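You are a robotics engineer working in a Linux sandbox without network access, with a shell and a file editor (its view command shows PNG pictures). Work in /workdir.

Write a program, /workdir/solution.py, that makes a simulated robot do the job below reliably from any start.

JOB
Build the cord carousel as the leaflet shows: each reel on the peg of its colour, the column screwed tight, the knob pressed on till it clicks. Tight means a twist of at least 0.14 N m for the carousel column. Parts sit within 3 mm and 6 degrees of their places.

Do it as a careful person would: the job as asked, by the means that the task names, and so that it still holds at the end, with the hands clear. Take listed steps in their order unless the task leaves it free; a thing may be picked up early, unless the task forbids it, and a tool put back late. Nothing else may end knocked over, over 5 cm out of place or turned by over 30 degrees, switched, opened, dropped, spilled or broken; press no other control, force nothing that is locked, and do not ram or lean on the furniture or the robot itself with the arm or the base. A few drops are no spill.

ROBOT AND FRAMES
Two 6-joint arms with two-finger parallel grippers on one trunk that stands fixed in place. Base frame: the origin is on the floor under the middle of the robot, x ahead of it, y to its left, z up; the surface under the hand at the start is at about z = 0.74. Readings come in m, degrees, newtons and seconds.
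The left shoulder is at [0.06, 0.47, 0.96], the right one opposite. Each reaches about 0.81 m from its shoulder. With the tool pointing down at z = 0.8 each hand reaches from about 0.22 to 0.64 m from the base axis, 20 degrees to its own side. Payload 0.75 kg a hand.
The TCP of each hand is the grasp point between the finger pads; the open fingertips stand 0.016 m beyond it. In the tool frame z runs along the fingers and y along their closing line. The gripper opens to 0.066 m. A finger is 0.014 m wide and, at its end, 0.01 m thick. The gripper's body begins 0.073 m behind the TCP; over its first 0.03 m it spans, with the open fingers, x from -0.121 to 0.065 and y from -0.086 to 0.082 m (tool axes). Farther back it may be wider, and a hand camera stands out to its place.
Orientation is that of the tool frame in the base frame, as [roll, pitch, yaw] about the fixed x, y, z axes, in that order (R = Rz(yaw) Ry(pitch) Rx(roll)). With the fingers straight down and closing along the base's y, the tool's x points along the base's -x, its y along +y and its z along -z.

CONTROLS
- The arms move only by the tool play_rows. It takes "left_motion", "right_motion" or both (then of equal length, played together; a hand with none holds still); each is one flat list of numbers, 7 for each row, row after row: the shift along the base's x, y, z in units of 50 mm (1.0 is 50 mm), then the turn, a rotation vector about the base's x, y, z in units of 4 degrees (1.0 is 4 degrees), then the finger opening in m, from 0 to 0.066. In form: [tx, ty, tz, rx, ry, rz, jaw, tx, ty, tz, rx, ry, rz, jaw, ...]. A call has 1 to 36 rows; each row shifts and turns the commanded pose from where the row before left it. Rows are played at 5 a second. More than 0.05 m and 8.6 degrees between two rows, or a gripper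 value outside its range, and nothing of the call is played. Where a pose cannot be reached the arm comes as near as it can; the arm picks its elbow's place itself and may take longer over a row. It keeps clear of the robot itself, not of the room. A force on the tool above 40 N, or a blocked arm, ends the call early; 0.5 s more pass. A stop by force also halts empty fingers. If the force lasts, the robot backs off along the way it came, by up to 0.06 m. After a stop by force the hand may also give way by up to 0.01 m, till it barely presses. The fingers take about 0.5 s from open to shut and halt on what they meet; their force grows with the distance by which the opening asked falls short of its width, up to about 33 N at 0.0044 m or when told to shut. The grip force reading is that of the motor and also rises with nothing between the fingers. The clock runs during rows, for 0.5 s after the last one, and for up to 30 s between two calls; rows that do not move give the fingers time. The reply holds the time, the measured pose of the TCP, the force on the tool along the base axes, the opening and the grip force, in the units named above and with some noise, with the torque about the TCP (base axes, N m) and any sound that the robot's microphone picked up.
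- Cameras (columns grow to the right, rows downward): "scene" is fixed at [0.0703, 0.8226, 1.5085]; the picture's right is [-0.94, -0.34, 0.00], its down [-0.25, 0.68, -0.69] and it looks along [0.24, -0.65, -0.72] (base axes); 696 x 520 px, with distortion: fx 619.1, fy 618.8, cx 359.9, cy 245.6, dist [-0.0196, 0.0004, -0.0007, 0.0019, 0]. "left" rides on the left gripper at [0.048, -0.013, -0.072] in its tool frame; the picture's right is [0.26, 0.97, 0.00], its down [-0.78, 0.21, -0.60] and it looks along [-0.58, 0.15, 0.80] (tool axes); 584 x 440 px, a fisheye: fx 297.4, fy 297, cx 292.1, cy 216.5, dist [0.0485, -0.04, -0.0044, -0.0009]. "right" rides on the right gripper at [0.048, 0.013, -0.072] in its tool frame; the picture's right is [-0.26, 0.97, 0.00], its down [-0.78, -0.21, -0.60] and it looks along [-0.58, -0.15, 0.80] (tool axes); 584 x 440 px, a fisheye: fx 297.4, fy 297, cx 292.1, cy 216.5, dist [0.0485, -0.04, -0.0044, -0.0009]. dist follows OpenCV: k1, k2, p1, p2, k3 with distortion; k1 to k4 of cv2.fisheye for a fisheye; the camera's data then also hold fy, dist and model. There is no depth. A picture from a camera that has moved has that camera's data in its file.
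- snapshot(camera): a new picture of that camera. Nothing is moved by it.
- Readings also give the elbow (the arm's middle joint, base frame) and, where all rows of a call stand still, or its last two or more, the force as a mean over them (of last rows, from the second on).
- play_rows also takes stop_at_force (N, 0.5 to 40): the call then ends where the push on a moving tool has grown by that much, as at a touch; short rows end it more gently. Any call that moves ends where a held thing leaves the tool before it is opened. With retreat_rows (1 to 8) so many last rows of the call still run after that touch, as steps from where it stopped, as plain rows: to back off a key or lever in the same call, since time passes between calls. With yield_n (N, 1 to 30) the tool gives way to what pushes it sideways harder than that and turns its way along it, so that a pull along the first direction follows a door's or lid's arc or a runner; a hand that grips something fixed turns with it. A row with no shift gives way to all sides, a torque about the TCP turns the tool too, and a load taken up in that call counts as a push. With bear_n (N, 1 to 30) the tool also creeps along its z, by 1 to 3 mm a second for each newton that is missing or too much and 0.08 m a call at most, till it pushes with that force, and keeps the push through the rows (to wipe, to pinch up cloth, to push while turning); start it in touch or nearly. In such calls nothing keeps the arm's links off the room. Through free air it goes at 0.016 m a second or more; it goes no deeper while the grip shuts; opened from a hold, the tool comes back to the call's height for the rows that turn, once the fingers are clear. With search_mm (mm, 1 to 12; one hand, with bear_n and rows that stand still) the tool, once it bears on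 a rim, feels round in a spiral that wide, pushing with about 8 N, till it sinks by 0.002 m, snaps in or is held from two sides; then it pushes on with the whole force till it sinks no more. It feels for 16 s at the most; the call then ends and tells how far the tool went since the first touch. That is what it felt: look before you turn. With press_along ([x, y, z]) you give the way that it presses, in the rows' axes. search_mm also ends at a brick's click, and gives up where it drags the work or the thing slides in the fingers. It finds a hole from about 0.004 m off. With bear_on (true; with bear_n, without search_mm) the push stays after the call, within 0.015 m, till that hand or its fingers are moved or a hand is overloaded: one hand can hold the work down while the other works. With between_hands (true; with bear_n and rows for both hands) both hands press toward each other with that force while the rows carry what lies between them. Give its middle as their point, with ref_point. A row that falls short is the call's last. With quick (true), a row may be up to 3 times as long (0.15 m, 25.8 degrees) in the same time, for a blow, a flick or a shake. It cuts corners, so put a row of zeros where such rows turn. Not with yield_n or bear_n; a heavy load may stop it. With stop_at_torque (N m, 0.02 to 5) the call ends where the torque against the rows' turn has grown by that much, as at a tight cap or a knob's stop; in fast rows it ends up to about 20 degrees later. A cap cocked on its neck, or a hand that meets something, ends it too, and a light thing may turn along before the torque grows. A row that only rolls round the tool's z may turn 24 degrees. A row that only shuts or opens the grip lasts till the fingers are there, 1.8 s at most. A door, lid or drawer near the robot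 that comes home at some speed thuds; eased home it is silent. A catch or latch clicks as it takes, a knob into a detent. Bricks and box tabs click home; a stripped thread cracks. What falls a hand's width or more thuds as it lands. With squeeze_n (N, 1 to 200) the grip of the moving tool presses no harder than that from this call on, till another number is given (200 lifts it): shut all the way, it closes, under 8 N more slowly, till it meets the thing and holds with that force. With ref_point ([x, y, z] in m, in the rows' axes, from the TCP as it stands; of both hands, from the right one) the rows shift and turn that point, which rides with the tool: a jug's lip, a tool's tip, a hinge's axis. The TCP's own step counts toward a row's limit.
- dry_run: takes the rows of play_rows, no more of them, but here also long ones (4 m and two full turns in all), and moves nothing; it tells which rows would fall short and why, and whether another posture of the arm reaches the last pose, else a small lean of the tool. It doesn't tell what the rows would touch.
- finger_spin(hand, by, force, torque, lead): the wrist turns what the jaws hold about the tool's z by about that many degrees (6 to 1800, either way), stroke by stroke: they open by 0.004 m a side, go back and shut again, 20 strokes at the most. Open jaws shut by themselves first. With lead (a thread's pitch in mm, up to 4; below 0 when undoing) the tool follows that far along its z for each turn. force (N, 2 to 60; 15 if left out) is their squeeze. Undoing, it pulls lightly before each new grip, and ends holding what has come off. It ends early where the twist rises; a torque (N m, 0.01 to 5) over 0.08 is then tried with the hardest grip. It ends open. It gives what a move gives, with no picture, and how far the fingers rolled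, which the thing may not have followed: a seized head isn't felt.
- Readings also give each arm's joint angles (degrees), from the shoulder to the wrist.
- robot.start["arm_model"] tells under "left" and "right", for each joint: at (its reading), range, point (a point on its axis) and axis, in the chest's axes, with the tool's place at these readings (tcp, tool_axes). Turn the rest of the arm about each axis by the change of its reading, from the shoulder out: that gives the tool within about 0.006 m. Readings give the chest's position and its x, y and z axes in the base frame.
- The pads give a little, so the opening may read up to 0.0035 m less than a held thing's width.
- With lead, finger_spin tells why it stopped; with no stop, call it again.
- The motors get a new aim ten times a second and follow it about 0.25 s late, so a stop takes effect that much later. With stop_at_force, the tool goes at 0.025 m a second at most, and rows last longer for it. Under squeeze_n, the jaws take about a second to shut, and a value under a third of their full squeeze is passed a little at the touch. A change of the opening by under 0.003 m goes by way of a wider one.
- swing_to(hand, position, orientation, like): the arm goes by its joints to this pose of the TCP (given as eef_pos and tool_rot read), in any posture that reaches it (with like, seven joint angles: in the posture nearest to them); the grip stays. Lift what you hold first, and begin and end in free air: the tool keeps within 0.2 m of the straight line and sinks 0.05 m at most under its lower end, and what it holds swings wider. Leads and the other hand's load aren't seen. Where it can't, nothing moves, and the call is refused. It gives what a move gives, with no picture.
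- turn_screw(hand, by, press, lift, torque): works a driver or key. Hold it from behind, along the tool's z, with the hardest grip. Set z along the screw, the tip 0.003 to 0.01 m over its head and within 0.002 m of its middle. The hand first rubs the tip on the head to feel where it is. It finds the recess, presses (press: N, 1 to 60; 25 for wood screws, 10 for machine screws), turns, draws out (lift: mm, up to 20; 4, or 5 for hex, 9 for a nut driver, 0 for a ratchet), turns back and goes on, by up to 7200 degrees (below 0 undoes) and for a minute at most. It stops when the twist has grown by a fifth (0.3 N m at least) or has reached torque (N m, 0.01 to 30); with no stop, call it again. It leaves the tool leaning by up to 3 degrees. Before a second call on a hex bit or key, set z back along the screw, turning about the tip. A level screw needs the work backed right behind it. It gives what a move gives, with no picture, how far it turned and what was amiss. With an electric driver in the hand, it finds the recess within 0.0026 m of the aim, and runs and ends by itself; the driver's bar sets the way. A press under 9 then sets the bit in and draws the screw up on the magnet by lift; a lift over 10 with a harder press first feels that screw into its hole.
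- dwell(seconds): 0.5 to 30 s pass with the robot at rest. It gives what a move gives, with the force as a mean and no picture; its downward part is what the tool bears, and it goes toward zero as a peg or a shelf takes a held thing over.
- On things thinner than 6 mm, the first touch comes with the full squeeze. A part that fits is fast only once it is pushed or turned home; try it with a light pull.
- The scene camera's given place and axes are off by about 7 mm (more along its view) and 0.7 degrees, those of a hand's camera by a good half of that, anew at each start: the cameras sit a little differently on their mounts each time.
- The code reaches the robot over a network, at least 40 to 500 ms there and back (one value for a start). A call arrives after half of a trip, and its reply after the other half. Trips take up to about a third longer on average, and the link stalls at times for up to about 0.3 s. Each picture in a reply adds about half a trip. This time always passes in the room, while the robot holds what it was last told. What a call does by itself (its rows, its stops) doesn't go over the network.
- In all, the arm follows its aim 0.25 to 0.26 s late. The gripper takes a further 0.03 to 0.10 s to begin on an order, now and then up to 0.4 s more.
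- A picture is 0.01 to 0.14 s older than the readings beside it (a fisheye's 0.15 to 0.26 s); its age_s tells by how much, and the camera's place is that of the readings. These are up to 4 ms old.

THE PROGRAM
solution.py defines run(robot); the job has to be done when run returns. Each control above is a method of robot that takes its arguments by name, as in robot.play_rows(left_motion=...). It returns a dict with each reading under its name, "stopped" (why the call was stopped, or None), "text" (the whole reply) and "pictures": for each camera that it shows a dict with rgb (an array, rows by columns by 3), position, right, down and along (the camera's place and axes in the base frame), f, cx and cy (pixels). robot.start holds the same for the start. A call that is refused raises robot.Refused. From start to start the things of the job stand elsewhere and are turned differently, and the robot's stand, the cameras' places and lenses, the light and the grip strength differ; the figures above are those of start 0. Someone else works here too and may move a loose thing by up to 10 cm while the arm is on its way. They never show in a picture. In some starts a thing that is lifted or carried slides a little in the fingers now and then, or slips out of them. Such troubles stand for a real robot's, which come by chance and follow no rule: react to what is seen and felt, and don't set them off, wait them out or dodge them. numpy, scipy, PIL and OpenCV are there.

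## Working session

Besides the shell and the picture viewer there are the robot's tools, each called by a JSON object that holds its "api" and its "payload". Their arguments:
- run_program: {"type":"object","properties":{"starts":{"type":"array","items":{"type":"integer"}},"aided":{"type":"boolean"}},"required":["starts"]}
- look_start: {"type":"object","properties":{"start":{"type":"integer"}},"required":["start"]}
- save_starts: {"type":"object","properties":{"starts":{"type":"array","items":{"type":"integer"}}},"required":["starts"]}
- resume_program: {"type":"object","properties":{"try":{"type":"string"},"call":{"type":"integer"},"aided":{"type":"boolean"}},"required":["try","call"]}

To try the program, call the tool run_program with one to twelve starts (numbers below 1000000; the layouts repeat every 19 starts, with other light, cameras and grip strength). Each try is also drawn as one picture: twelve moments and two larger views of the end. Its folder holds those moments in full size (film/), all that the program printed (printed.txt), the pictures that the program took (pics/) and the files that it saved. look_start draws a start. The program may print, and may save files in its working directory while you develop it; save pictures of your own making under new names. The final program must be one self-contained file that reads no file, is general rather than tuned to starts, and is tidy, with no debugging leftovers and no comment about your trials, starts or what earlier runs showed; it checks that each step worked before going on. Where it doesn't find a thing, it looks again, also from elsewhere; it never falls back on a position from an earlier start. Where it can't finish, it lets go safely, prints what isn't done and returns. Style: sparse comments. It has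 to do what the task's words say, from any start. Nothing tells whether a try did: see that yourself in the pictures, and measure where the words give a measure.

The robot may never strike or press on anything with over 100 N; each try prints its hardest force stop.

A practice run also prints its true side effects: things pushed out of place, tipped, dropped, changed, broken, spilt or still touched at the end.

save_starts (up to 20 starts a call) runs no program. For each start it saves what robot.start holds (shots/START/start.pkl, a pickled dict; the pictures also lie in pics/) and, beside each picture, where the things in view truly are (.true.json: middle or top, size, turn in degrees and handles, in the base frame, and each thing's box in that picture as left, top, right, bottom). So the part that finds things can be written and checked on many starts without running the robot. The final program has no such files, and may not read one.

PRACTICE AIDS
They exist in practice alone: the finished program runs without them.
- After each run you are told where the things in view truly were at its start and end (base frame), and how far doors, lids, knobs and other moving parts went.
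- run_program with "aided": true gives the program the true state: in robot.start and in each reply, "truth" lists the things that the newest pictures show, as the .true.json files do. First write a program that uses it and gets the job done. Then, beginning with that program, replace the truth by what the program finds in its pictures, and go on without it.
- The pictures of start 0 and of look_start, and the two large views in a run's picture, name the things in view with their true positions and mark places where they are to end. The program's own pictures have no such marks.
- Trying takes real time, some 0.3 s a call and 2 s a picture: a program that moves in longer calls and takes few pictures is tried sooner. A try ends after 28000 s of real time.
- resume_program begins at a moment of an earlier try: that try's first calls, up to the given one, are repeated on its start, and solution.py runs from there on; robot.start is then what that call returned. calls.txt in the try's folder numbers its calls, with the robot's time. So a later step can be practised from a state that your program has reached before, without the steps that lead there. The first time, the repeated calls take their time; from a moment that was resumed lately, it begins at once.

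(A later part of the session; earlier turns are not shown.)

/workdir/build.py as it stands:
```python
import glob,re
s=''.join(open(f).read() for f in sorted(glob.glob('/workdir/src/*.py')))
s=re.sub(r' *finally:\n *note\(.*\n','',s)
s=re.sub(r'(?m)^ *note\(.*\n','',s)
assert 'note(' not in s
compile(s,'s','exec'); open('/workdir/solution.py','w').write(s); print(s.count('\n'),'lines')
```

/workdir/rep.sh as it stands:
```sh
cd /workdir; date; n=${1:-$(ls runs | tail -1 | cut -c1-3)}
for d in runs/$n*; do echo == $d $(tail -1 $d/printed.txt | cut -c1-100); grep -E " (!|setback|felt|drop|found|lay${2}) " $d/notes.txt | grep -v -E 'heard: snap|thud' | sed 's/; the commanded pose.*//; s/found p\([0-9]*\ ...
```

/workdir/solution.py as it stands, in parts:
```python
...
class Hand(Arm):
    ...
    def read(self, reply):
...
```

{"api": "run_program", "payload": {"starts": [400,401,402,403,404,405,406,407,408,409,410,411]}}

```text
start 400: the program ran to its end; ended at 1050 s after 542 calls; force stops 0; side effects: none; picture: runs/041_start400/film.png
truly, at the start (base frame, m): carousel foot middle [0.424, 0.082, 0.775], turned -89.0 degrees; thrust ring middle [0.297, 0.001, 0.745], turned 82.0 degrees; large turntable middle [0.545, 0.31, 0.757], turned -70.0 degrees; satin cord reel middle [0.273, -0.202, 0.763], turned 155.0 degrees; satin cord reel middle [0.326, 0.234, 0.763], turned -39.0 degrees; satin cord reel middle [0.327, 0.443, 0.763], turned -60.0 degrees; satin cord reel middle [0.427, -0.286, 0.763], turned -40.0 degrees; satin cord reel middle [0.395, 0.32, 0.763], turned 70.0 degrees; small turntable middle [0.573, -0.182, 0.757], turned -94.0 degrees; satin cord reel middle [0.408, -0.182, 0.763], turned 173.0 degrees;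 satin cord reel middle [0.439, 0.485, 0.763], turned -18.0 degrees; satin cord reel middle [0.34, -0.09, 0.763], turned 140.0 degrees; satin cord reel middle [0.304, 0.358, 0.763], turned 30.0 degrees; satin cord reel middle [0.314, -0.301, 0.763], turned -61.0 degrees; carousel column middle [0.615, -0.012, 0.787], turned -134.0 degrees; carousel knob middle [0.633, 0.145, 0.761], turned 4.0 degrees
truly, at the end (base frame, m): carousel foot middle [0.424, 0.082, 0.775], turned -89.0 degrees; large turntable middle [0.424, 0.082, 0.789], turned -100.0 degrees; satin cord reel middle [0.362, 0.094, 0.803], turned 114.0 degrees; satin cord reel middle [0.394, 0.027, 0.803], turned -52.0 degrees; satin cord reel middle [0.467, 0.037, 0.803], turned -78.0 degrees; small turntable middle [0.424, 0.083, 0.87], turned -77.0 degrees; satin cord reel middle [0.363, 0.068, 0.884], turned -147.0 degrees; satin cord reel middle [0.419, 0.02, 0.884], turned -67.0 degrees; satin cord reel middle [0.481, 0.058, 0.884], turned 149.0 degrees; satin cord reel middle [0.465, 0.13, 0.884], turned 15.0 degrees; satin cord reel middle [0.391, 0.137, 0.884], turned 0.0 degrees; carousel knob middle [0.424, 0.082, 0.899], turned -13.0 degrees
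done

start 401: the program ran to its end; ended at 1203 s after 519 calls; force stops 0; side effects: none; picture: runs/041_start401/film.png
truly, at the start (base frame, m): carousel foot middle [0.299, -0.031, 0.775], turned 1.0 degrees; thrust ring middle [0.359, 0.099, 0.745], turned 107.0 degrees; large turntable middle [0.557, 0.267, 0.757], turned -81.0 degrees; satin cord reel middle [0.283, -0.346, 0.763], turned 102.0 degrees; satin cord reel middle [0.241, 0.31, 0.763], turned -103.0 degrees; satin cord reel middle [0.363, 0.432, 0.763], turned -12.0 degrees; satin cord reel middle [0.266, -0.173, 0.763], turned -8.0 degrees; satin cord reel middle [0.441, 0.04, 0.763], turned 5.0 degrees; small turntable middle [0.442, -0.309, 0.757], turned 161.0 degrees; satin cord reel middle [0.423, -0.046, 0.763], turned -93.0 degrees; satin cord reel middle [0.379, 0.283, 0.763], turned -39.0 degrees; satin cord reel middle [0.586, -0.037, 0.763], turned -87.0 degrees; satin cord reel middle [0.388, 0.185, 0.763], turned -68.0 degrees; satin cord reel middle [0.273, -0.264, 0.763], turned 68.0 degrees; carousel column middle [0.519, -0.134, 0.787], turned -49.0 degrees; carousel knob middle [0.556, 0.069, 0.761], turned 124.0 degrees
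truly, at the end (base frame, m): carousel foot middle [0.299, -0.031, 0.775], turned 1.0 degrees; large turntable middle [0.299, -0.031, 0.789], turned -129.0 degrees; satin cord reel middle [0.249, 0.008, 0.803], turned 104.0 degrees; satin cord reel middle [0.315, -0.091, 0.803], turned -22.0 degrees; satin cord reel middle [0.361, -0.034, 0.803], turned -10.0 degrees; satin cord reel middle [0.321, 0.028, 0.803], turned -31.0 degrees; small turntable middle [0.299, -0.031, 0.87], turned -159.0 degrees; satin cord reel middle [0.276, 0.027, 0.884], turned -39.0 degrees; satin cord reel middle [0.236, -0.035, 0.884], turned -79.0 degrees; satin cord reel middle [0.283, -0.092, 0.884], turned -78.0 degrees; satin cord reel middle [0.352, -0.065, 0.884], turned -101.0 degrees; satin cord reel middle [0.347, 0.009, 0.884], turned 71.0 degrees; carousel knob middle [0.299, -0.031, 0.899], turned 99.0 degrees
done

start 402: the program ran to its end; ended at 1099 s after 538 calls; force stops 0; side effects: none; picture: runs/041_start402/film.png
truly, at the start (base frame, m): carousel foot middle [0.423, 0.195, 0.775], turned -101.0 degrees; thrust ring middle [0.638, 0.338, 0.745], turned 92.0 degrees; large turntable middle [0.592, 0.509, 0.757], turned 175.0 degrees; satin cord reel middle [0.401, -0.063, 0.763], turned -85.0 degrees; satin cord reel middle [0.26, 0.199, 0.763], turned -25.0 degrees; satin cord reel middle [0.359, 0.491, 0.763], turned -58.0 degrees; satin cord reel middle [0.324, -0.173, 0.763], turned -105.0 degrees; satin cord reel middle [0.441, 0.431, 0.763], turned -5.0 degrees; small turntable middle [0.535, -0.058, 0.757], turned 90.0 degrees; satin cord reel middle [0.337, 0.055, 0.763], turned -78.0 degrees; satin cord reel middle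 [0.351, 0.604, 0.763], turned 15.0 degrees; satin cord reel middle [0.445, -0.239, 0.763], turned -167.0 degrees; satin cord reel middle [0.297, 0.389, 0.763], turned 0.0 degrees; satin cord reel middle [0.314, -0.074, 0.763], turned -35.0 degrees; carousel column middle [0.446, 0.326, 0.787], turned 95.0 degrees; carousel knob middle [0.642, 0.144, 0.761], turned 45.0 degrees
truly, at the end (base frame, m): large turntable middle [0.424, 0.195, 0.789], turned 134.0 degrees; satin cord reel middle [0.361, 0.186, 0.803], turned -120.0 degrees; satin cord reel middle [0.412, 0.133, 0.803], turned -34.0 degrees; satin cord reel middle [0.479, 0.165, 0.803], turned -35.0 degrees; small turntable middle [0.423, 0.195, 0.87], turned 113.0 degrees; satin cord reel middle [0.481, 0.22, 0.884], turned -29.0 degrees; satin cord reel middle [0.417, 0.258, 0.884], turned -44.0 degrees; satin cord reel middle [0.362, 0.209, 0.884], turned -128.0 degrees; satin cord reel middle [0.391, 0.142, 0.884], turned -27.0 degrees; satin cord reel middle [0.464, 0.148, 0.884], turned -20.0 degrees; carousel knob middle [0.423, 0.195, 0.899], turned 38.0 degrees
done

start 403: the program ran to its end; ended at 975 s after 497 calls; force stops 0; side effects: none; picture: runs/041_start403/film.png
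truly, at the start (base frame, m): carousel foot middle [0.362, 0.034, 0.775], turned -89.0 degrees; thrust ring middle [0.495, 0.132, 0.745], turned 168.0 degrees; large turntable middle [0.485, 0.27, 0.757], turned -94.0 degrees; satin cord reel middle [0.271, -0.141, 0.763], turned 82.0 degrees; satin cord reel middle [0.265, 0.484, 0.763], turned -25.0 degrees; satin cord reel middle [0.269, 0.379, 0.763], turned -24.0 degrees; satin cord reel middle [0.441, -0.339, 0.763], turned -59.0 degrees; satin cord reel middle [0.343, 0.225, 0.763], turned 89.0 degrees; small turntable middle [0.503, -0.171, 0.757], turned -12.0 degrees; satin cord reel middle [0.247, 0.192, 0.763], turned 5.0 degrees; satin cord reel middle [0.467, 0.422, 0.763], turned 155.0 degrees; satin cord reel middle [0.347, -0.219, 0.763], turned -4.0 degrees; satin cord reel middle [0.261, 0.267, 0.763], turned 19.0 degrees; satin cord reel middle [0.343, -0.323, 0.763], turned 38.0 degrees; carousel column middle [0.241, 0.113, 0.787], turned 148.0 degrees; carousel knob middle [0.576, 0.082, 0.761], turned -44.0 degrees
truly, at the end (base frame, m): carousel foot middle [0.362, 0.034, 0.775], turned -89.0 degrees; large turntable middle [0.362, 0.034, 0.789], turned -129.0 degrees; satin cord reel middle [0.378, -0.026, 0.803], turned -23.0 degrees; small turntable middle [0.362, 0.035, 0.87], turned 11.0 degrees; satin cord reel middle [0.374, -0.027, 0.884], turned 76.0 degrees; satin cord reel middle [0.425, 0.026, 0.884], turned 112.0 degrees; satin cord reel middle [0.39, 0.091, 0.884], turned -22.0 degrees; satin cord reel middle [0.316, 0.078, 0.884], turned 31.0 degrees; satin cord reel middle [0.307, 0.004, 0.884], turned 110.0 degrees; carousel knob middle [0.362, 0.034, 0.899], turned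 -63.0 degrees
done

start 404: the program ran to its end; ended at 1042 s after 562 calls; force stops 0; side effects: none; picture: runs/041_start404/film.png
truly, at the start (base frame, m): carousel foot middle [0.41, 0.1, 0.775], turned -90.0 degrees; thrust ring middle [0.293, 0.086, 0.745], turned -61.0 degrees; large turntable middle [0.576, 0.35, 0.757], turned 173.0 degrees; satin cord reel middle [0.351, -0.087, 0.763], turned -162.0 degrees; satin cord reel middle [0.275, 0.16, 0.763], turned -143.0 degrees; satin cord reel middle [0.303, 0.456, 0.763], turned 142.0 degrees; satin cord reel middle [0.438, -0.292, 0.763], turned -131.0 degrees; satin cord reel middle [0.421, 0.251, 0.763], turned -71.0 degrees; small turntable middle [0.585, -0.127, 0.757], turned 8.0 degrees; satin cord reel middle [0.287, -0.012, 0.763], turned 105.0 degrees; satin cord reel middle [0.401, 0.361, 0.763], turned -41.0 degrees; satin cord reel middle [0.413, -0.168, 0.763], turned 13.0 degrees; satin cord reel middle [0.309, 0.37, 0.763], turned 31.0 degrees; satin cord reel middle [0.311, -0.17, 0.763], turned -138.0 degrees; carousel column middle [0.547, 0.029, 0.787], turned -101.0 degrees; carousel knob middle [0.641, 0.088, 0.761], turned 44.0 degrees
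truly, at the end (base frame, m): carousel foot middle [0.41, 0.1, 0.775], turned -90.0 degrees; large turntable middle [0.41, 0.1, 0.789], turned 141.0 degrees; satin cord reel middle [0.45, 0.148, 0.803], turned -137.0 degrees; satin cord reel middle [0.376, 0.153, 0.803], turned -131.0 degrees; satin cord reel middle [0.349, 0.084, 0.803], turned 92.0 degrees; small turntable middle [0.41, 0.1, 0.87], turned 14.0 degrees; satin cord reel middle [0.424, 0.039, 0.884], turned 52.0 degrees; satin cord reel middle [0.472, 0.095, 0.884], turned -68.0 degrees; satin cord reel middle [0.433, 0.158, 0.884], turned 67.0 degrees; satin cord reel middle [0.361, 0.141, 0.884], turned 20.0 degrees; satin cord reel middle [0.356, 0.067, 0.884], turned -103.0 degrees; carousel knob middle [0.41, 0.1, 0.899], turned 42.0 degrees
done

start 405: the program ran to its end; ended at 1241 s after 605 calls; force stops 0; side effects: none; picture: runs/041_start405/film.png
truly, at the start (base frame, m): carousel foot middle [0.41, 0.05, 0.775], turned -90.0 degrees; thrust ring middle [0.636, 0.139, 0.745], turned 32.0 degrees; large turntable middle [0.569, 0.371, 0.757], turned -174.0 degrees; satin cord reel middle [0.391, -0.111, 0.763], turned -145.0 degrees; satin cord reel middle [0.403, 0.221, 0.763], turned -127.0 degrees; satin cord reel middle [0.289, 0.342, 0.763], turned 19.0 degrees; satin cord reel middle [0.379, -0.264, 0.763], turned 39.0 degrees; satin cord reel middle [0.263, 0.01, 0.763], turned -153.0 degrees; small turntable middle [0.571, -0.193, 0.757], turned -51.0 degrees; satin cord reel middle [0.312, 0.185, 0.763], turned 28.0 degrees; satin cord reel middle [0.402, 0.379, 0.763], turned -19.0 degrees; satin cord reel middle [0.261, -0.259, 0.763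], turned 51.0 degrees; satin cord reel middle [0.303, 0.439, 0.763], turned -59.0 degrees; satin cord reel middle [0.37, -0.363, 0.763], turned 95.0 degrees; carousel column middle [0.547, 0.041, 0.787], turned -153.0 degrees; carousel knob middle [0.491, 0.202, 0.761], turned -138.0 degrees
truly, at the end (base frame, m): carousel foot middle [0.41, 0.05, 0.775], turned -90.0 degrees; large turntable middle [0.41, 0.05, 0.789], turned 146.0 degrees; satin cord reel middle [0.35, 0.029, 0.803], turned -9.0 degrees; satin cord reel middle [0.412, -0.012, 0.803], turned 70.0 degrees; satin cord reel middle [0.47, 0.032, 0.803], turned -155.0 degrees; small turntable middle [0.41, 0.05, 0.87], turned -22.0 degrees; satin cord reel middle [0.386, -0.008, 0.884], turned 48.0 degrees; satin cord reel middle [0.457, 0.009, 0.884], turned 9.0 degrees; satin cord reel middle [0.463, 0.083, 0.884], turned 146.0 degrees; satin cord reel middle [0.395, 0.11, 0.884], turned -92.0 degrees; satin cord reel middle [0.347, 0.054, 0.884], turned -162.0 degrees; carousel knob middle [0.41, 0.05, 0.899], turned 155.0 degrees
done

start 406: the program ran to its end; ended at 1041 s after 563 calls; force stops 0; side effects: none; picture: runs/041_start406/film.png
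truly, at the start (base frame, m): carousel foot middle [0.409, 0.158, 0.775], turned -93.0 degrees; thrust ring middle [0.588, 0.033, 0.745], turned -164.0 degrees; large turntable middle [0.532, 0.38, 0.757], turned -12.0 degrees; satin cord reel middle [0.343, -0.245, 0.763], turned 61.0 degrees; satin cord reel middle [0.262, 0.253, 0.763], turned -8.0 degrees; satin cord reel middle [0.433, 0.57, 0.763], turned -132.0 degrees; satin cord reel middle [0.327, -0.108, 0.763], turned 59.0 degrees; satin cord reel middle [0.341, 0.297, 0.763], turned 53.0 degrees; small turntable middle [0.54, -0.179, 0.757], turned 97.0 degrees; satin cord reel middle [0.374, 0.012, 0.763], turned -86.0 degrees; satin cord reel middle [0.342, 0.526, 0.763], turned -146.0 degrees; satin cord reel middle [0.276, -0.017, 0.763], turned 130.0 degrees; satin cord reel middle [0.259, 0.41, 0.763], turned 166.0 degrees; satin cord reel middle [0.236, 0.072, 0.763], turned -147.0 degrees; carousel column middle [0.525, -0.011, 0.787], turned 76.0 degrees; carousel knob middle [0.618, 0.099, 0.761], turned -151.0 degrees
truly, at the end (base frame, m): carousel foot middle [0.409, 0.158, 0.775], turned -93.0 degrees; large turntable middle [0.409, 0.158, 0.789], turned -40.0 degrees; satin cord reel middle [0.368, 0.109, 0.803], turned 143.0 degrees; satin cord reel middle [0.35, 0.181, 0.803], turned 40.0 degrees; small turntable middle [0.409, 0.157, 0.87], turned 122.0 degrees; satin cord reel middle [0.463, 0.19, 0.884], turned 18.0 degrees; satin cord reel middle [0.395, 0.219, 0.884], turned 164.0 degrees; satin cord reel middle [0.346, 0.162, 0.884], turned 167.0 degrees; satin cord reel middle [0.385, 0.099, 0.884], turned 134.0 degrees; satin cord reel middle [0.457, 0.117, 0.884],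 turned -153.0 degrees; carousel knob middle [0.409, 0.158, 0.899], turned -159.0 degrees
done

start 407: the program ran to its end; ended at 1111 s after 526 calls; force stops 0; side effects: none; picture: runs/041_start407/film.png
truly, at the start (base frame, m): carousel foot middle [0.36, 0.052, 0.775], turned -88.0 degrees; thrust ring middle [0.541, 0.108, 0.745], turned -114.0 degrees; large turntable middle [0.52, 0.264, 0.757], turned 84.0 degrees; satin cord reel middle [0.243, -0.169, 0.763], turned -147.0 degrees; satin cord reel middle [0.233, 0.131, 0.763], turned -170.0 degrees; satin cord reel middle [0.236, 0.376, 0.763], turned -166.0 degrees; satin cord reel middle [0.248, -0.265, 0.763], turned -9.0 degrees; satin cord reel middle [0.351, 0.259, 0.763], turned 68.0 degrees; small turntable middle [0.536, -0.217, 0.757], turned -80.0 degrees; satin cord reel middle [0.302, -0.075, 0.763], turned -85.0 degrees; satin cord reel middle [0.329, 0.44, 0.763], turned -69.0 degrees; satin cord reel middle [0.374, -0.152, 0.763], turned 11.0 degrees; satin cord reel middle [0.266, 0.234, 0.763], turned 46.0 degrees; satin cord reel middle [0.363, -0.363, 0.763], turned -98.0 degrees; carousel column middle [0.62, 0.002, 0.787], turned 85.0 degrees; carousel knob middle [0.559, 0.039, 0.761], turned -8.0 degrees
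truly, at the end (base frame, m): carousel foot middle [0.36, 0.052, 0.775], turned -88.0 degrees; large turntable middle [0.36, 0.052, 0.789], turned 57.0 degrees; satin cord reel middle [0.412, 0.018, 0.803], turned 102.0 degrees; satin cord reel middle [0.337, 0.111, 0.803], turned 172.0 degrees; satin cord reel middle [0.297, 0.049, 0.803], turned 22.0 degrees; satin cord reel middle [0.343, -0.009, 0.803], turned 80.0 degrees; small turntable middle [0.36, 0.052, 0.87], turned -47.0 degrees; satin cord reel middle [0.313, 0.01, 0.884], turned -70.0 degrees; satin cord reel middle [0.386, -0.004, 0.884], turned -155.0 degrees; satin cord reel middle [0.422, 0.06, 0.884], turned -24.0 degrees; satin cord reel middle [0.372, 0.114, 0.884], turned 25.0 degrees; satin cord reel middle [0.305, 0.083, 0.884], turned -99.0 degrees; carousel knob middle [0.36, 0.052, 0.899], turned -21.0 degrees
done

start 408: the program ran to its end; ended at 1177 s after 585 calls; force stops 0; side effects: none; picture: runs/041_start408/film.png
truly, at the start (base frame, m): carousel foot middle [0.46, 0.05, 0.775], turned -90.0 degrees; thrust ring middle [0.331, 0.041, 0.745], turned -164.0 degrees; large turntable middle [0.627, 0.254, 0.757], turned 8.0 degrees; satin cord reel middle [0.431, -0.375, 0.763], turned -92.0 degrees; satin cord reel middle [0.322, 0.238, 0.763], turned -41.0 degrees; satin cord reel middle [0.408, 0.321, 0.763], turned -156.0 degrees; satin cord reel middle [0.358, -0.177, 0.763], turned 148.0 degrees; satin cord reel middle [0.45, 0.216, 0.763], turned 71.0 degrees; small turntable middle [0.619, -0.294, 0.757], turned -151.0 degrees; satin cord reel middle [0.358, -0.094, 0.763], turned -32.0 degrees; satin cord reel middle [0.519, 0.459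, 0.763], turned 99.0 degrees; satin cord reel middle [0.451, -0.101, 0.763], turned -29.0 degrees; satin cord reel middle [0.387, 0.415, 0.763], turned -51.0 degrees; satin cord reel middle [0.36, -0.294, 0.763], turned -67.0 degrees; carousel column middle [0.59, -0.059, 0.787], turned 94.0 degrees; carousel knob middle [0.616, 0.063, 0.761], turned 128.0 degrees
truly, at the end (base frame, m): carousel foot middle [0.46, 0.05, 0.775], turned -90.0 degrees; large turntable middle [0.46, 0.05, 0.789], turned -15.0 degrees; satin cord reel middle [0.443, -0.01, 0.803], turned -53.0 degrees; satin cord reel middle [0.512, 0.016, 0.803], turned 42.0 degrees; satin cord reel middle [0.398, 0.048, 0.803], turned 41.0 degrees; small turntable middle [0.46, 0.05, 0.87], turned -139.0 degrees; satin cord reel middle [0.418, 0.098, 0.884], turned -53.0 degrees; satin cord reel middle [0.401, 0.026, 0.884], turned 50.0 degrees; satin cord reel middle [0.465, -0.013, 0.884], turned -9.0 degrees; satin cord reel middle [0.52, 0.035, 0.884], turned -35.0 degrees; satin cord reel middle [0.492, 0.104, 0.884], turned -48.0 degrees; carousel knob middle [0.46, 0.05, 0.899], turned 58.0 degrees
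done

start 409: the program ran to its end; ended at 1177 s after 523 calls; force stops 0; side effects: none; picture: runs/041_start409/film.png
truly, at the start (base frame, m): carousel foot middle [0.36, 0.05, 0.775], turned -90.0 degrees; thrust ring middle [0.489, -0.027, 0.745], turned -8.0 degrees; large turntable middle [0.475, 0.348, 0.757], turned 89.0 degrees; satin cord reel middle [0.334, -0.342, 0.763], turned 71.0 degrees; satin cord reel middle [0.341, 0.181, 0.763], turned 172.0 degrees; satin cord reel middle [0.276, 0.427, 0.763], turned -88.0 degrees; satin cord reel middle [0.239, -0.367, 0.763], turned -140.0 degrees; satin cord reel middle [0.235, 0.137, 0.763], turned -72.0 degrees; small turntable middle [0.526, -0.173, 0.757], turned 89.0 degrees; satin cord reel middle [0.564, 0.069, 0.763], turned 3.0 degrees; satin cord reel middle [0.446, 0.183, 0.763], turned 20.0 degrees; satin cord reel middle [0.355, -0.183, 0.763], turned -22.0 degrees; satin cord reel middle [0.305, 0.266, 0.763], turned 38.0 degrees; satin cord reel middle [0.259, -0.201, 0.763], turned -28.0 degrees; carousel column middle [0.489, 0.092, 0.787], turned 133.0 degrees; carousel knob middle [0.275, -0.082, 0.761], turned -76.0 degrees
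truly, at the end (base frame, m): carousel foot middle [0.36, 0.05, 0.775], turned -90.0 degrees; large turntable middle [0.36, 0.05, 0.789], turned 49.0 degrees; satin cord reel middle [0.413, 0.083, 0.803], turned 170.0 degrees; satin cord reel middle [0.345, 0.111, 0.803], turned -130.0 degrees; satin cord reel middle [0.297, 0.055, 0.803], turned 147.0 degrees; small turntable middle [0.36, 0.05, 0.87], turned 122.0 degrees; satin cord reel middle [0.412, 0.084, 0.884], turned -4.0 degrees; satin cord reel middle [0.344, 0.111, 0.884], turned -42.0 degrees; satin cord reel middle [0.297, 0.054, 0.884], turned -3.0 degrees; satin cord reel middle [0.337, -0.008, 0.884], turned 16.0 degrees; satin cord reel middle [0.408, 0.01, 0.884], turned -76.0 degrees; carousel column middle [0.36, 0.05, 0.844], turned 118.0 degrees; carousel knob middle [0.36, 0.05, 0.899], turned -112.0 degrees
done

start 410: the program ran to its end; ended at 1162 s after 517 calls; force stops 1, the hardest at 40 N; side effects: none; picture: runs/041_start410/film.png
truly, at the start (base frame, m): carousel foot middle [0.352, 0.158, 0.775], turned -89.0 degrees; thrust ring middle [0.477, 0.188, 0.745], turned 167.0 degrees; large turntable middle [0.585, 0.427, 0.757], turned 10.0 degrees; satin cord reel middle [0.267, -0.144, 0.763], turned -98.0 degrees; satin cord reel middle [0.604, 0.113, 0.763], turned 45.0 degrees; satin cord reel middle [0.285, 0.544, 0.763], turned -137.0 degrees; satin cord reel middle [0.359, -0.155, 0.763], turned 11.0 degrees; satin cord reel middle [0.369, 0.419, 0.763], turned 79.0 degrees; small turntable middle [0.511, -0.156, 0.757], turned 177.0 degrees; satin cord reel middle [0.259, -0.006, 0.763], turned -94.0 degrees; satin cord reel middle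 [0.383, 0.299, 0.763], turned -161.0 degrees; satin cord reel middle [0.436, 0.012, 0.763], turned 18.0 degrees; satin cord reel middle [0.293, 0.294, 0.763], turned 25.0 degrees; satin cord reel middle [0.3, -0.239, 0.763], turned 15.0 degrees; carousel column middle [0.52, 0.05, 0.787], turned 6.0 degrees; carousel knob middle [0.341, 0.003, 0.761], turned 73.0 degrees
truly, at the end (base frame, m): carousel foot middle [0.352, 0.158, 0.775], turned -89.0 degrees; large turntable middle [0.352, 0.158, 0.789], turned -32.0 degrees; satin cord reel middle [0.409, 0.182, 0.803], turned 152.0 degrees; satin cord reel middle [0.347, 0.221, 0.803], turned 94.0 degrees; satin cord reel middle [0.29, 0.173, 0.803], turned 12.0 degrees; small turntable middle [0.352, 0.159, 0.87], turned 161.0 degrees; satin cord reel middle [0.372, 0.218, 0.884], turned -62.0 degrees; satin cord reel middle [0.301, 0.197, 0.884], turned 144.0 degrees; satin cord reel middle [0.3, 0.123, 0.884], turned -9.0 degrees; satin cord reel middle [0.369, 0.099, 0.884], turned -120.0 degrees; satin cord reel middle [0.414, 0.157, 0.884], turned 27.0 degrees; carousel knob middle [0.352, 0.158, 0.899], turned 133.0 degrees
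done

start 411: the program ran to its end; ended at 1005 s after 497 calls; force stops 0; side effects: none; picture: runs/041_start411/film.png
truly, at the start (base frame, m): carousel foot middle [0.396, 0.136, 0.775], turned -97.0 degrees; thrust ring middle [0.533, 0.073, 0.745], turned -52.0 degrees; large turntable middle [0.548, 0.369, 0.757], turned -1.0 degrees; satin cord reel middle [0.24, 0.197, 0.763], turned 118.0 degrees; satin cord reel middle [0.26, 0.288, 0.763], turned -62.0 degrees; satin cord reel middle [0.264, 0.467, 0.763], turned -168.0 degrees; satin cord reel middle [0.514, -0.226, 0.763], turned -33.0 degrees; satin cord reel middle [0.4, 0.543, 0.763], turned -109.0 degrees; small turntable middle [0.414, -0.075, 0.757], turned -96.0 degrees; satin cord reel middle [0.371, 0.326, 0.763], turned 56.0 degrees; satin cord reel middle [0.366, 0.455, 0.763], turned -65.0 degrees; satin cord reel middle [0.37, -0.279, 0.763], turned -128.0 degrees; satin cord reel middle [0.261, 0.385, 0.763], turned 27.0 degrees; satin cord reel middle [0.253, -0.001, 0.763], turned 139.0 degrees; carousel column middle [0.613, 0.151, 0.787], turned 25.0 degrees; carousel knob middle [0.543, 0.2, 0.761], turned -106.0 degrees
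truly, at the end (base frame, m): carousel foot middle [0.396, 0.136, 0.775], turned -97.0 degrees; large turntable middle [0.397, 0.136, 0.789], turned -35.0 degrees; satin cord reel middle [0.456, 0.156, 0.803], turned 131.0 degrees; satin cord reel middle [0.396, 0.198, 0.803], turned 41.0 degrees; satin cord reel middle [0.337, 0.154, 0.803], turned 155.0 degrees; small turntable middle [0.396, 0.137, 0.87], turned -85.0 degrees; satin cord reel middle [0.333, 0.131, 0.884], turned 28.0 degrees; satin cord reel middle [0.383, 0.075, 0.884], turned -113.0 degrees; satin cord reel middle [0.45, 0.105, 0.884], turned -30.0 degrees; satin cord reel middle [0.444, 0.178, 0.884], turned 13.0 degrees; satin cord reel middle [0.371, 0.194, 0.884], turned -170.0 degrees; carousel knob middle [0.396, 0.136, 0.899], turned -133.0 degrees
done
```

```bash
cd /workdir && sh rep.sh 041; for d in runs/041*; do echo $d; grep -E "snap|pop|crack|thud" $d/notes.txt | cut -c1-150; done
```

```text
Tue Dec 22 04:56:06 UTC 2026
== runs/041_start400 done
392 762 green reel GONE
398 773 found p92 green reel [-80.4  20.4  -0. ] 0.0 False
360 696 twists [ 0.  25.1 23.2 34.  25.3 34.  25.3 31.1 30.1 34.1 43.1]
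== runs/041_start401 done
330 787 ! play_rows stopped in row 7 (left hand): the torque grew by the amount asked
353 816 twists [ 0.  19.3 21.4 22.3 21.2 24.1 29.1 25.1 29.3 29.2 31.1 29.1 28.1 25.1 36.2 46.2]
== runs/041_start402 done
330 699 ! play_rows stopped in row 7 (left hand): the torque grew by the amount asked
346 719 twists [ 0.  25.  24.9 39.  28.1 38.1 39.  40.  43. ]
== runs/041_start403 done
341 666 twists [ 0.  24.  16.  25.1 29.1 28.1 26.1 33.1 26.1 34.1 27.1 37.1 49.1]
== runs/041_start404 done
345 655 ! play_rows stopped in row 7 (left hand): the torque grew by the amount asked
373 690 ! play_rows None left hand out of reach, approached as far as the arm can: row 1 (row 1: the arm can't take that pose from
372 688 twists [ 0.  29.2 37.1 47.9]
== runs/041_start405 done
127 271 ! play_rows stopped in row 9 (left hand): the held thing left the tool
128 272 red reel SLIP
140 308 found p48 red reel [69.2 39.2 21.9] 88.42 True
150 343 lay red reel right [ 372.8 -193.2  763.5] 0/5
423 886 twists [ 0.  27.1 31.1 41.1]
== runs/041_start406 done
464 869 blue reel GONE
470 881 found p114 blue reel [ 20.4 -61.2  -0. ] 0.0 False
558 1030 felt left [-0.   0.6  1.2]
372 700 twists [ 0.  32.  36.  40.9]
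== runs/041_start407 done
333 720 ! play_rows stopped in row 7 (left hand): the torque grew by the amount asked
354 746 twists [ 0.  32.  33.  35.  36.1 33.1 32.1 37.1 35.1 36.1 34.  36.1 40.  40. ]
== runs/041_start408 done
180 374 pink reel GONE
186 389 found p61 pink reel [ 53.5 -63.4  -0. ] 0.0 False
387 788 ! play_rows stopped in row 3 (left hand): the torque grew by the amount asked
400 804 twists [ 0.  27.4 33.5 29.2 30.6 40.8]
== runs/041_start409 done
339 789 ! play_rows stopped in row 7 (left hand): the torque grew by the amount asked
354 814 twists [ 0.  32.9 39.9 34.9 38.  29.  33.1 40.9]
== runs/041_start410 done
69 168 ! play_rows stopped in row 1 (left hand): the force on the tool passed its limit at 40 N (the readings are from after the s
222 502 ! play_rows stopped in row 3 (left hand): it sank and bears again, or is held from two sides
223 503 felt left [ 1.5 -1.6 -1.2]
341 769 twists [ 0.  29.1 41.9]
== runs/041_start411 done
333 695 ! play_rows stopped in row 7 (left hand): the torque grew by the amount asked
348 713 twists [ 0.  30.  28.  40.  35.  30.1 30.1 38.  39.  49. ]
runs/041_start400
537 1040 ! play_rows None heard: snap
runs/041_start401
514 1190 ! play_rows None heard: snap
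runs/041_start402
533 1088 ! play_rows None heard: snap
runs/041_start403
492 965 ! play_rows None heard: snap
runs/041_start404
557 1032 ! play_rows None heard: snap
runs/041_start405
600 1230 ! play_rows None heard: snap
runs/041_start406
557 1030 ! play_rows stopped in row 3 (left hand): it sank and bears again, or is held from two sides; the commanded pose is now the measured one hear
runs/041_start407
521 1099 ! play_rows None heard: snap
runs/041_start408
579 1161 ! play_rows None heard: snap
runs/041_start409
518 1166 ! play_rows None heard: snap
runs/041_start410
512 1151 ! play_rows None heard: snap
runs/041_start411
492 995 ! play_rows None heard: snap
```

```bash
cd /workdir && grep -nE "^(6[0-9]|7[0-5]) " runs/041_start410/notes.txt | cut -c1-220; echo; grep -E "^(21[0-9]|22[0-9]) " runs/041_start410/notes.txt | cut -c1-220; echo; grep -E "^(36[5-9]|37[0-9]) " runs/041_start404/notes.txt | cut -c1-300; echo; tail -15 runs/041_start406/notes.txt | cut -c1-220
```

```text
10:61 157 inspect p27 ring [0.  0.2 0.2] [-0.1 -0.1 -0. ] (0.32, 0.75, 0.71)
11:61 157 over left [0.2 0.4 7.9]
12:62 159 settled left [0.1 0.7 4.3]
13:63 160 down left [ 0.  -0.  42.3] 42 [1.5, -1.0, 3.7]
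14:64 162 down left [-0.5  0.2 32.6] 32 [0.6, -0.8, 2.3]
15:65 163 down left [-0.7  0.1 22.4] 23 [-0.2, -1.7, 3.1]
16:66 164 down left [-0.3 -0.  12.7] 12 [0.7, -1.8, 3.6]
17:67 166 down left [-0.6 -0.1  2.6] 3 [0.2, -0.3, 3.2]
18:68 167 down left [-0.3 -0.2 -0.1] -2 [3.2, -3.6, 10.0]
19:69 168 ! play_rows stopped in row 1 (left hand): the force on the tool passed its limit at 40 N (the readings are from after the stop); the commanded pose is now the measured one 
20:73 173 sight p28 ring [-0.2 -0.1  0. ] [0. 0. 0.] (0.71, 117.0)
21:73 173 plan large turntable (0.0, 'left', 0)
22:75 190 sight p29 foot [-0.3 -0.   0. ] [0. 0. 0.] (0.78, 234.0)

210 476 inspect p68 column [ 0.7 -0.2  0.3] [-0.1  0.3  0. ] (0.32, 0.38, 0.34, 0.3, 0.17, 0.28, 0.29, 0.29, 0.19, 0.2)
210 476 sight p68 large turntable [-0.1  0.3  0. ] [ 0.   0.  -0.2] (0.78, 489.0)
213 482 inspect p69 column [ 0.6 -0.4  0.2] [ 0.3  0.5 -0.1] (0.32, 0.34, 0.3, 0.26, 0.18, 0.22, 0.26, 0.2, 0.18, 0.17)
213 482 over left [-1.1  0.4  7.6]
217 489 settled left [ 0.9 -1.9  5.1]
218 490 down left [ 2.2 -1.2  7.3] 2 [-0.6, 0.1, 11.2]
219 492 down left [ 4.3 -3.7  7.1] -2 [0.9, 0.2, 15.0]
220 492 inspect p70 column [ 3.6  0.4 -1.6] [-0.1  2.8  0. ] (0.32, 0.36, 0.32, 0.28, 0.08, 0.28, 0.28, 0.28, 0.13, 0.15)
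221 495 down left [ 7.1 -6.1  7. ] -2 [1.4, -2.3, 16.7]
222 502 ! play_rows stopped in row 3 (left hand): it sank and bears again, or is held from two sides; the commanded pose is now the measured one 
223 503 felt left [ 1.5 -1.6 -1.2]
226 507 sight p71 column [-1.2  1.7  0. ] [0. 0. 0.] (0.49, 153.0)
226 507 strokes left 0 280.0
228 515 sight p72 large turntable [-0.2  0.1  0. ] [ 0.   0.  -0.1] (0.73, 722.0)

365 680 sight p88 large turntable [ 0.  -0.3  0. ] [ 0.   0.  -0.6] (0.61, 787.0)
369 685 shut left 34.3 [ 0.7 -2.   2.9] -0.04
372 688 twists [ 0.  29.2 37.1 47.9]
373 690 ! play_rows None left hand out of reach, approached as far as the arm can: row 1 (row 1: the arm can't take that pose from this posture; short by 0.0 m and 3.0 degrees)
377 694 plan small turntable (5.2, 'right', 30)

538 995 sight p133 knob [1.1 1.4 0. ] [0. 0. 0.] (0.73, 89.0)
540 997 sight p134 knob [-0.3  0.   0. ] [0. 0. 0.] (0.69, 116.0)
540 997 grasp left [-0.2  1.9 -1.8]
542 1000 shut left 32.5
544 1001 inspect p135 knob [-1.2  0.4  0.5] [ 0.1  1.  -0.1] (0.32, 0.68, 0.65)
547 1013 inspect p136 knob [ 1.2 -0.1 -2.4] [-0.1 -0.3  0.1] (0.32, 0.73, 0.7)
547 1013 sight p136 small turntable [ 0.  -0.1  0. ] [ 0.  0. -0.] (0.69, 632.0)
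550 1016 inspect p137 knob [-0.2 -0.6  0.1] [ 0.3  0.2 -0.2] (0.32, 0.57, 0.52, 0.48, 0.43, 0.47, 0.48, 0.49, 0.38, 0.28)
550 1016 over left [ 1.  -3.1  9. ]
553 1020 settled left [0.3 0.5 3.5]
554 1021 down left [ 3.2 -3.  14.3] 6 [-1.5, 1.7, 14.6]
555 1021 inspect p138 knob [-0.5  0.5  0.8] [-0.3 -0.8  0.2] (0.32, 0.59, 0.53, 0.47, 0.51, 0.5, 0.49, 0.5, 0.3, 0.47)
556 1023 down left [ 4.2 -2.9 13.9] 4 [-0.7, 2.2, 11.5]
557 1030 ! play_rows stopped in row 3 (left hand): it sank and bears again, or is held from two sides; the commanded pose is now the measured one heard: snap
558 1030 felt left [-0.   0.6  1.2]
```

View /workdir/runs/041_start410/film.png

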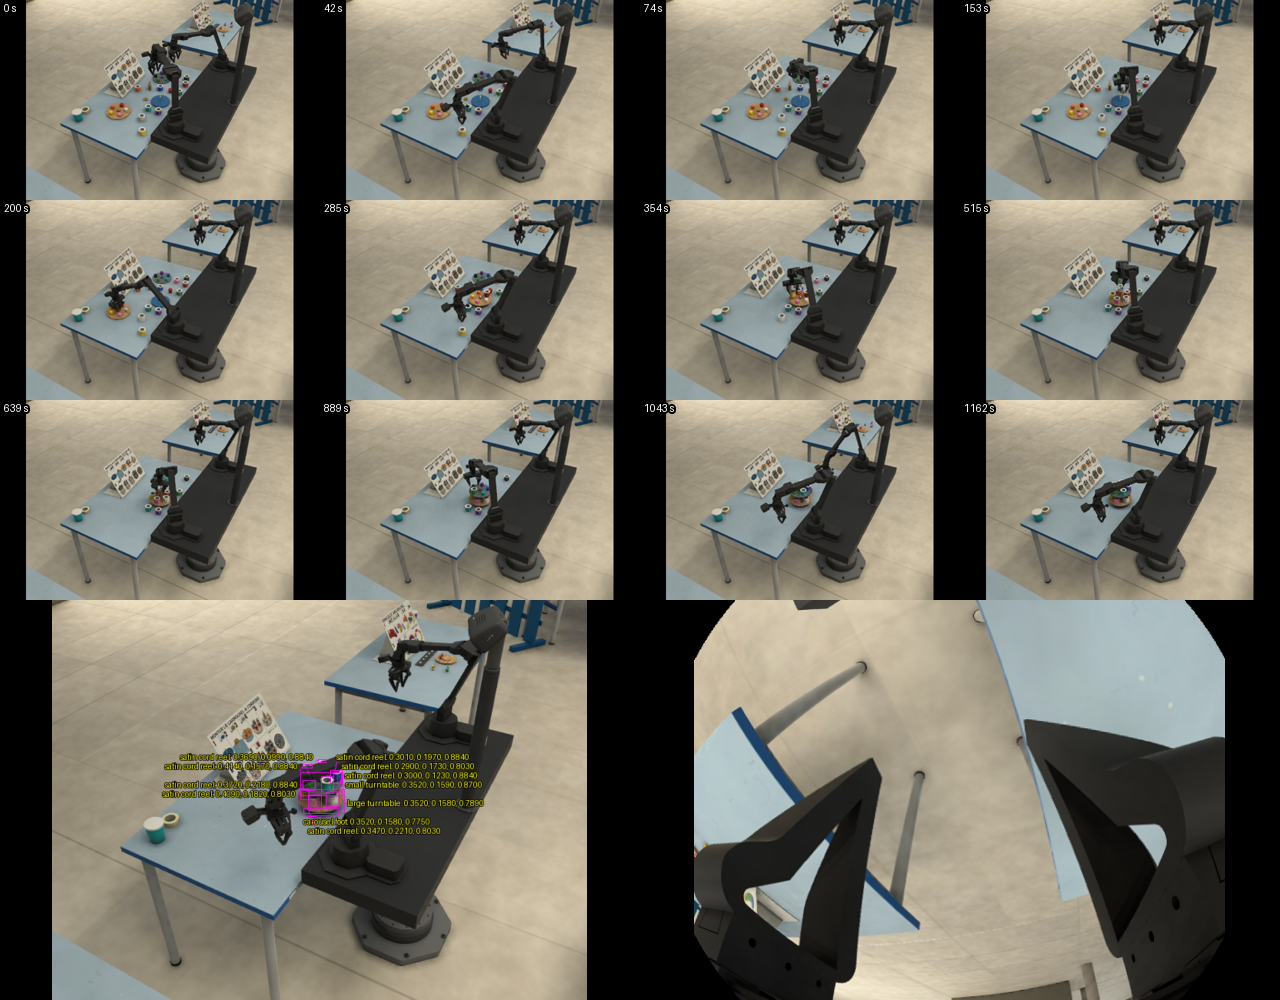

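```bash
cd /workdir && python build.py && awk 'length>120' solution.py | wc -l; grep -nE "note|print\(|open\(|pickle|truth|TODO" solution.py; grep -cE '^\s*(#|""")' solution.py; python -m pyflakes solution.py 2>&1 | head; head -5 runs/041_start406/calls.txt | cut -c1-200; tail -8 runs/041_start406/calls.txt | cut -c1-200; ls runs/041_start406; grep -n -B3 -A12 "def run_down" solution.py
```

```text
1818 lines
0
1812:        print("The carousel is built: reels on their pegs, column tight, knob clicked.")
1816:        print(f"Stopped because {trouble}. Not done: {', '.join(left)}.")
119
python3.13: No module named pyflakes
1 0.8 s swing_to
2 1.6 s swing_to
3 5.5 s play_rows
4 8.3 s play_rows
5 8.4 s snapshot
556 1023.2 s play_rows
557 1029.5 s play_rows
558 1030.3 s swing_to
559 1031.1 s swing_to
560 1033.5 s play_rows
561 1035.2 s play_rows
562 1035.3 s snapshot
563 1040.6 s play_rows
calls.txt
film
film.png
log.pkl
notes.txt
pics
printed.txt
solution.py
1713-                twists.append(hand.twist() - rest)
1714-            return min(twists[-2:]) > 0.2 and twists[-1] > 0.28
1715-
1716:        def run_down():
1717-            hand.grip(0, squeeze_n=10)
1718-            ends = np.linspace(heading(), last, int((heading() - last) / 48) + 2)
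1719-            for start, end in zip(ends, ends[1:]):
1720-                try:
1721-                    swivel(start, end, free=False, stop_at_torque=0.1)
1722-                except Setback:
1723-                    return
1724-                if hand.twist() > 0.17 or norm((hand.p - flange)[:2]) > 0.003:
1725-                    return
1726-
1727-        hand.jaw = 0.048
1728-        self.travel(hand, (flange + 0.065 * UP, tool(first, tilt)))
```

```bash
cd /workdir && cat > unused.py <<'E'
import ast,re,collections
s=open('solution.py').read(); t=ast.parse(s)
names=collections.Counter(re.findall(r'[A-Za-z_]\w*',s))
for n in ast.walk(t):
    if isinstance(n,(ast.FunctionDef,ast.ClassDef)) and names[n.name]<2 and not n.name.startswith('__'): print('unused def',n.name)
    if isinstance(n,ast.Name) and isinstance(n.ctx,ast.Store) and names[n.id]<2: print('unused',n.id,n.lineno)
    if isinstance(n,ast.Attribute) and isinstance(n.ctx,ast.Store) and names[n.attr]<2: print('unused attr',n.attr)
    if isinstance(n,ast.alias) and names[(n.asname or n.name)]<2: print('unused import',n.name)
for f in ast.walk(t):
    if isinstance(f,ast.FunctionDef):
        st={n.id for n in ast.walk(f) if isinstance(n,ast.Name) and isinstance(n.ctx,ast.Store)}|{a.arg for a in f.args.args}
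        ld={n.id for n in ast.walk(f) if isinstance(n,ast.Name) and isinstance(n.ctx,ast.Load)}
        u=st-ld-{'_','self'}
        if u: print(f.name,u)
E
python unused.py; cp solution.py final_042.py; md5sum solution.py
```

```text
unused def run
onward {'part'}
relay {'tilt'}
lower {'depth'}
f3706df453bfcc640c2a03008dffa5f6  solution.py
```

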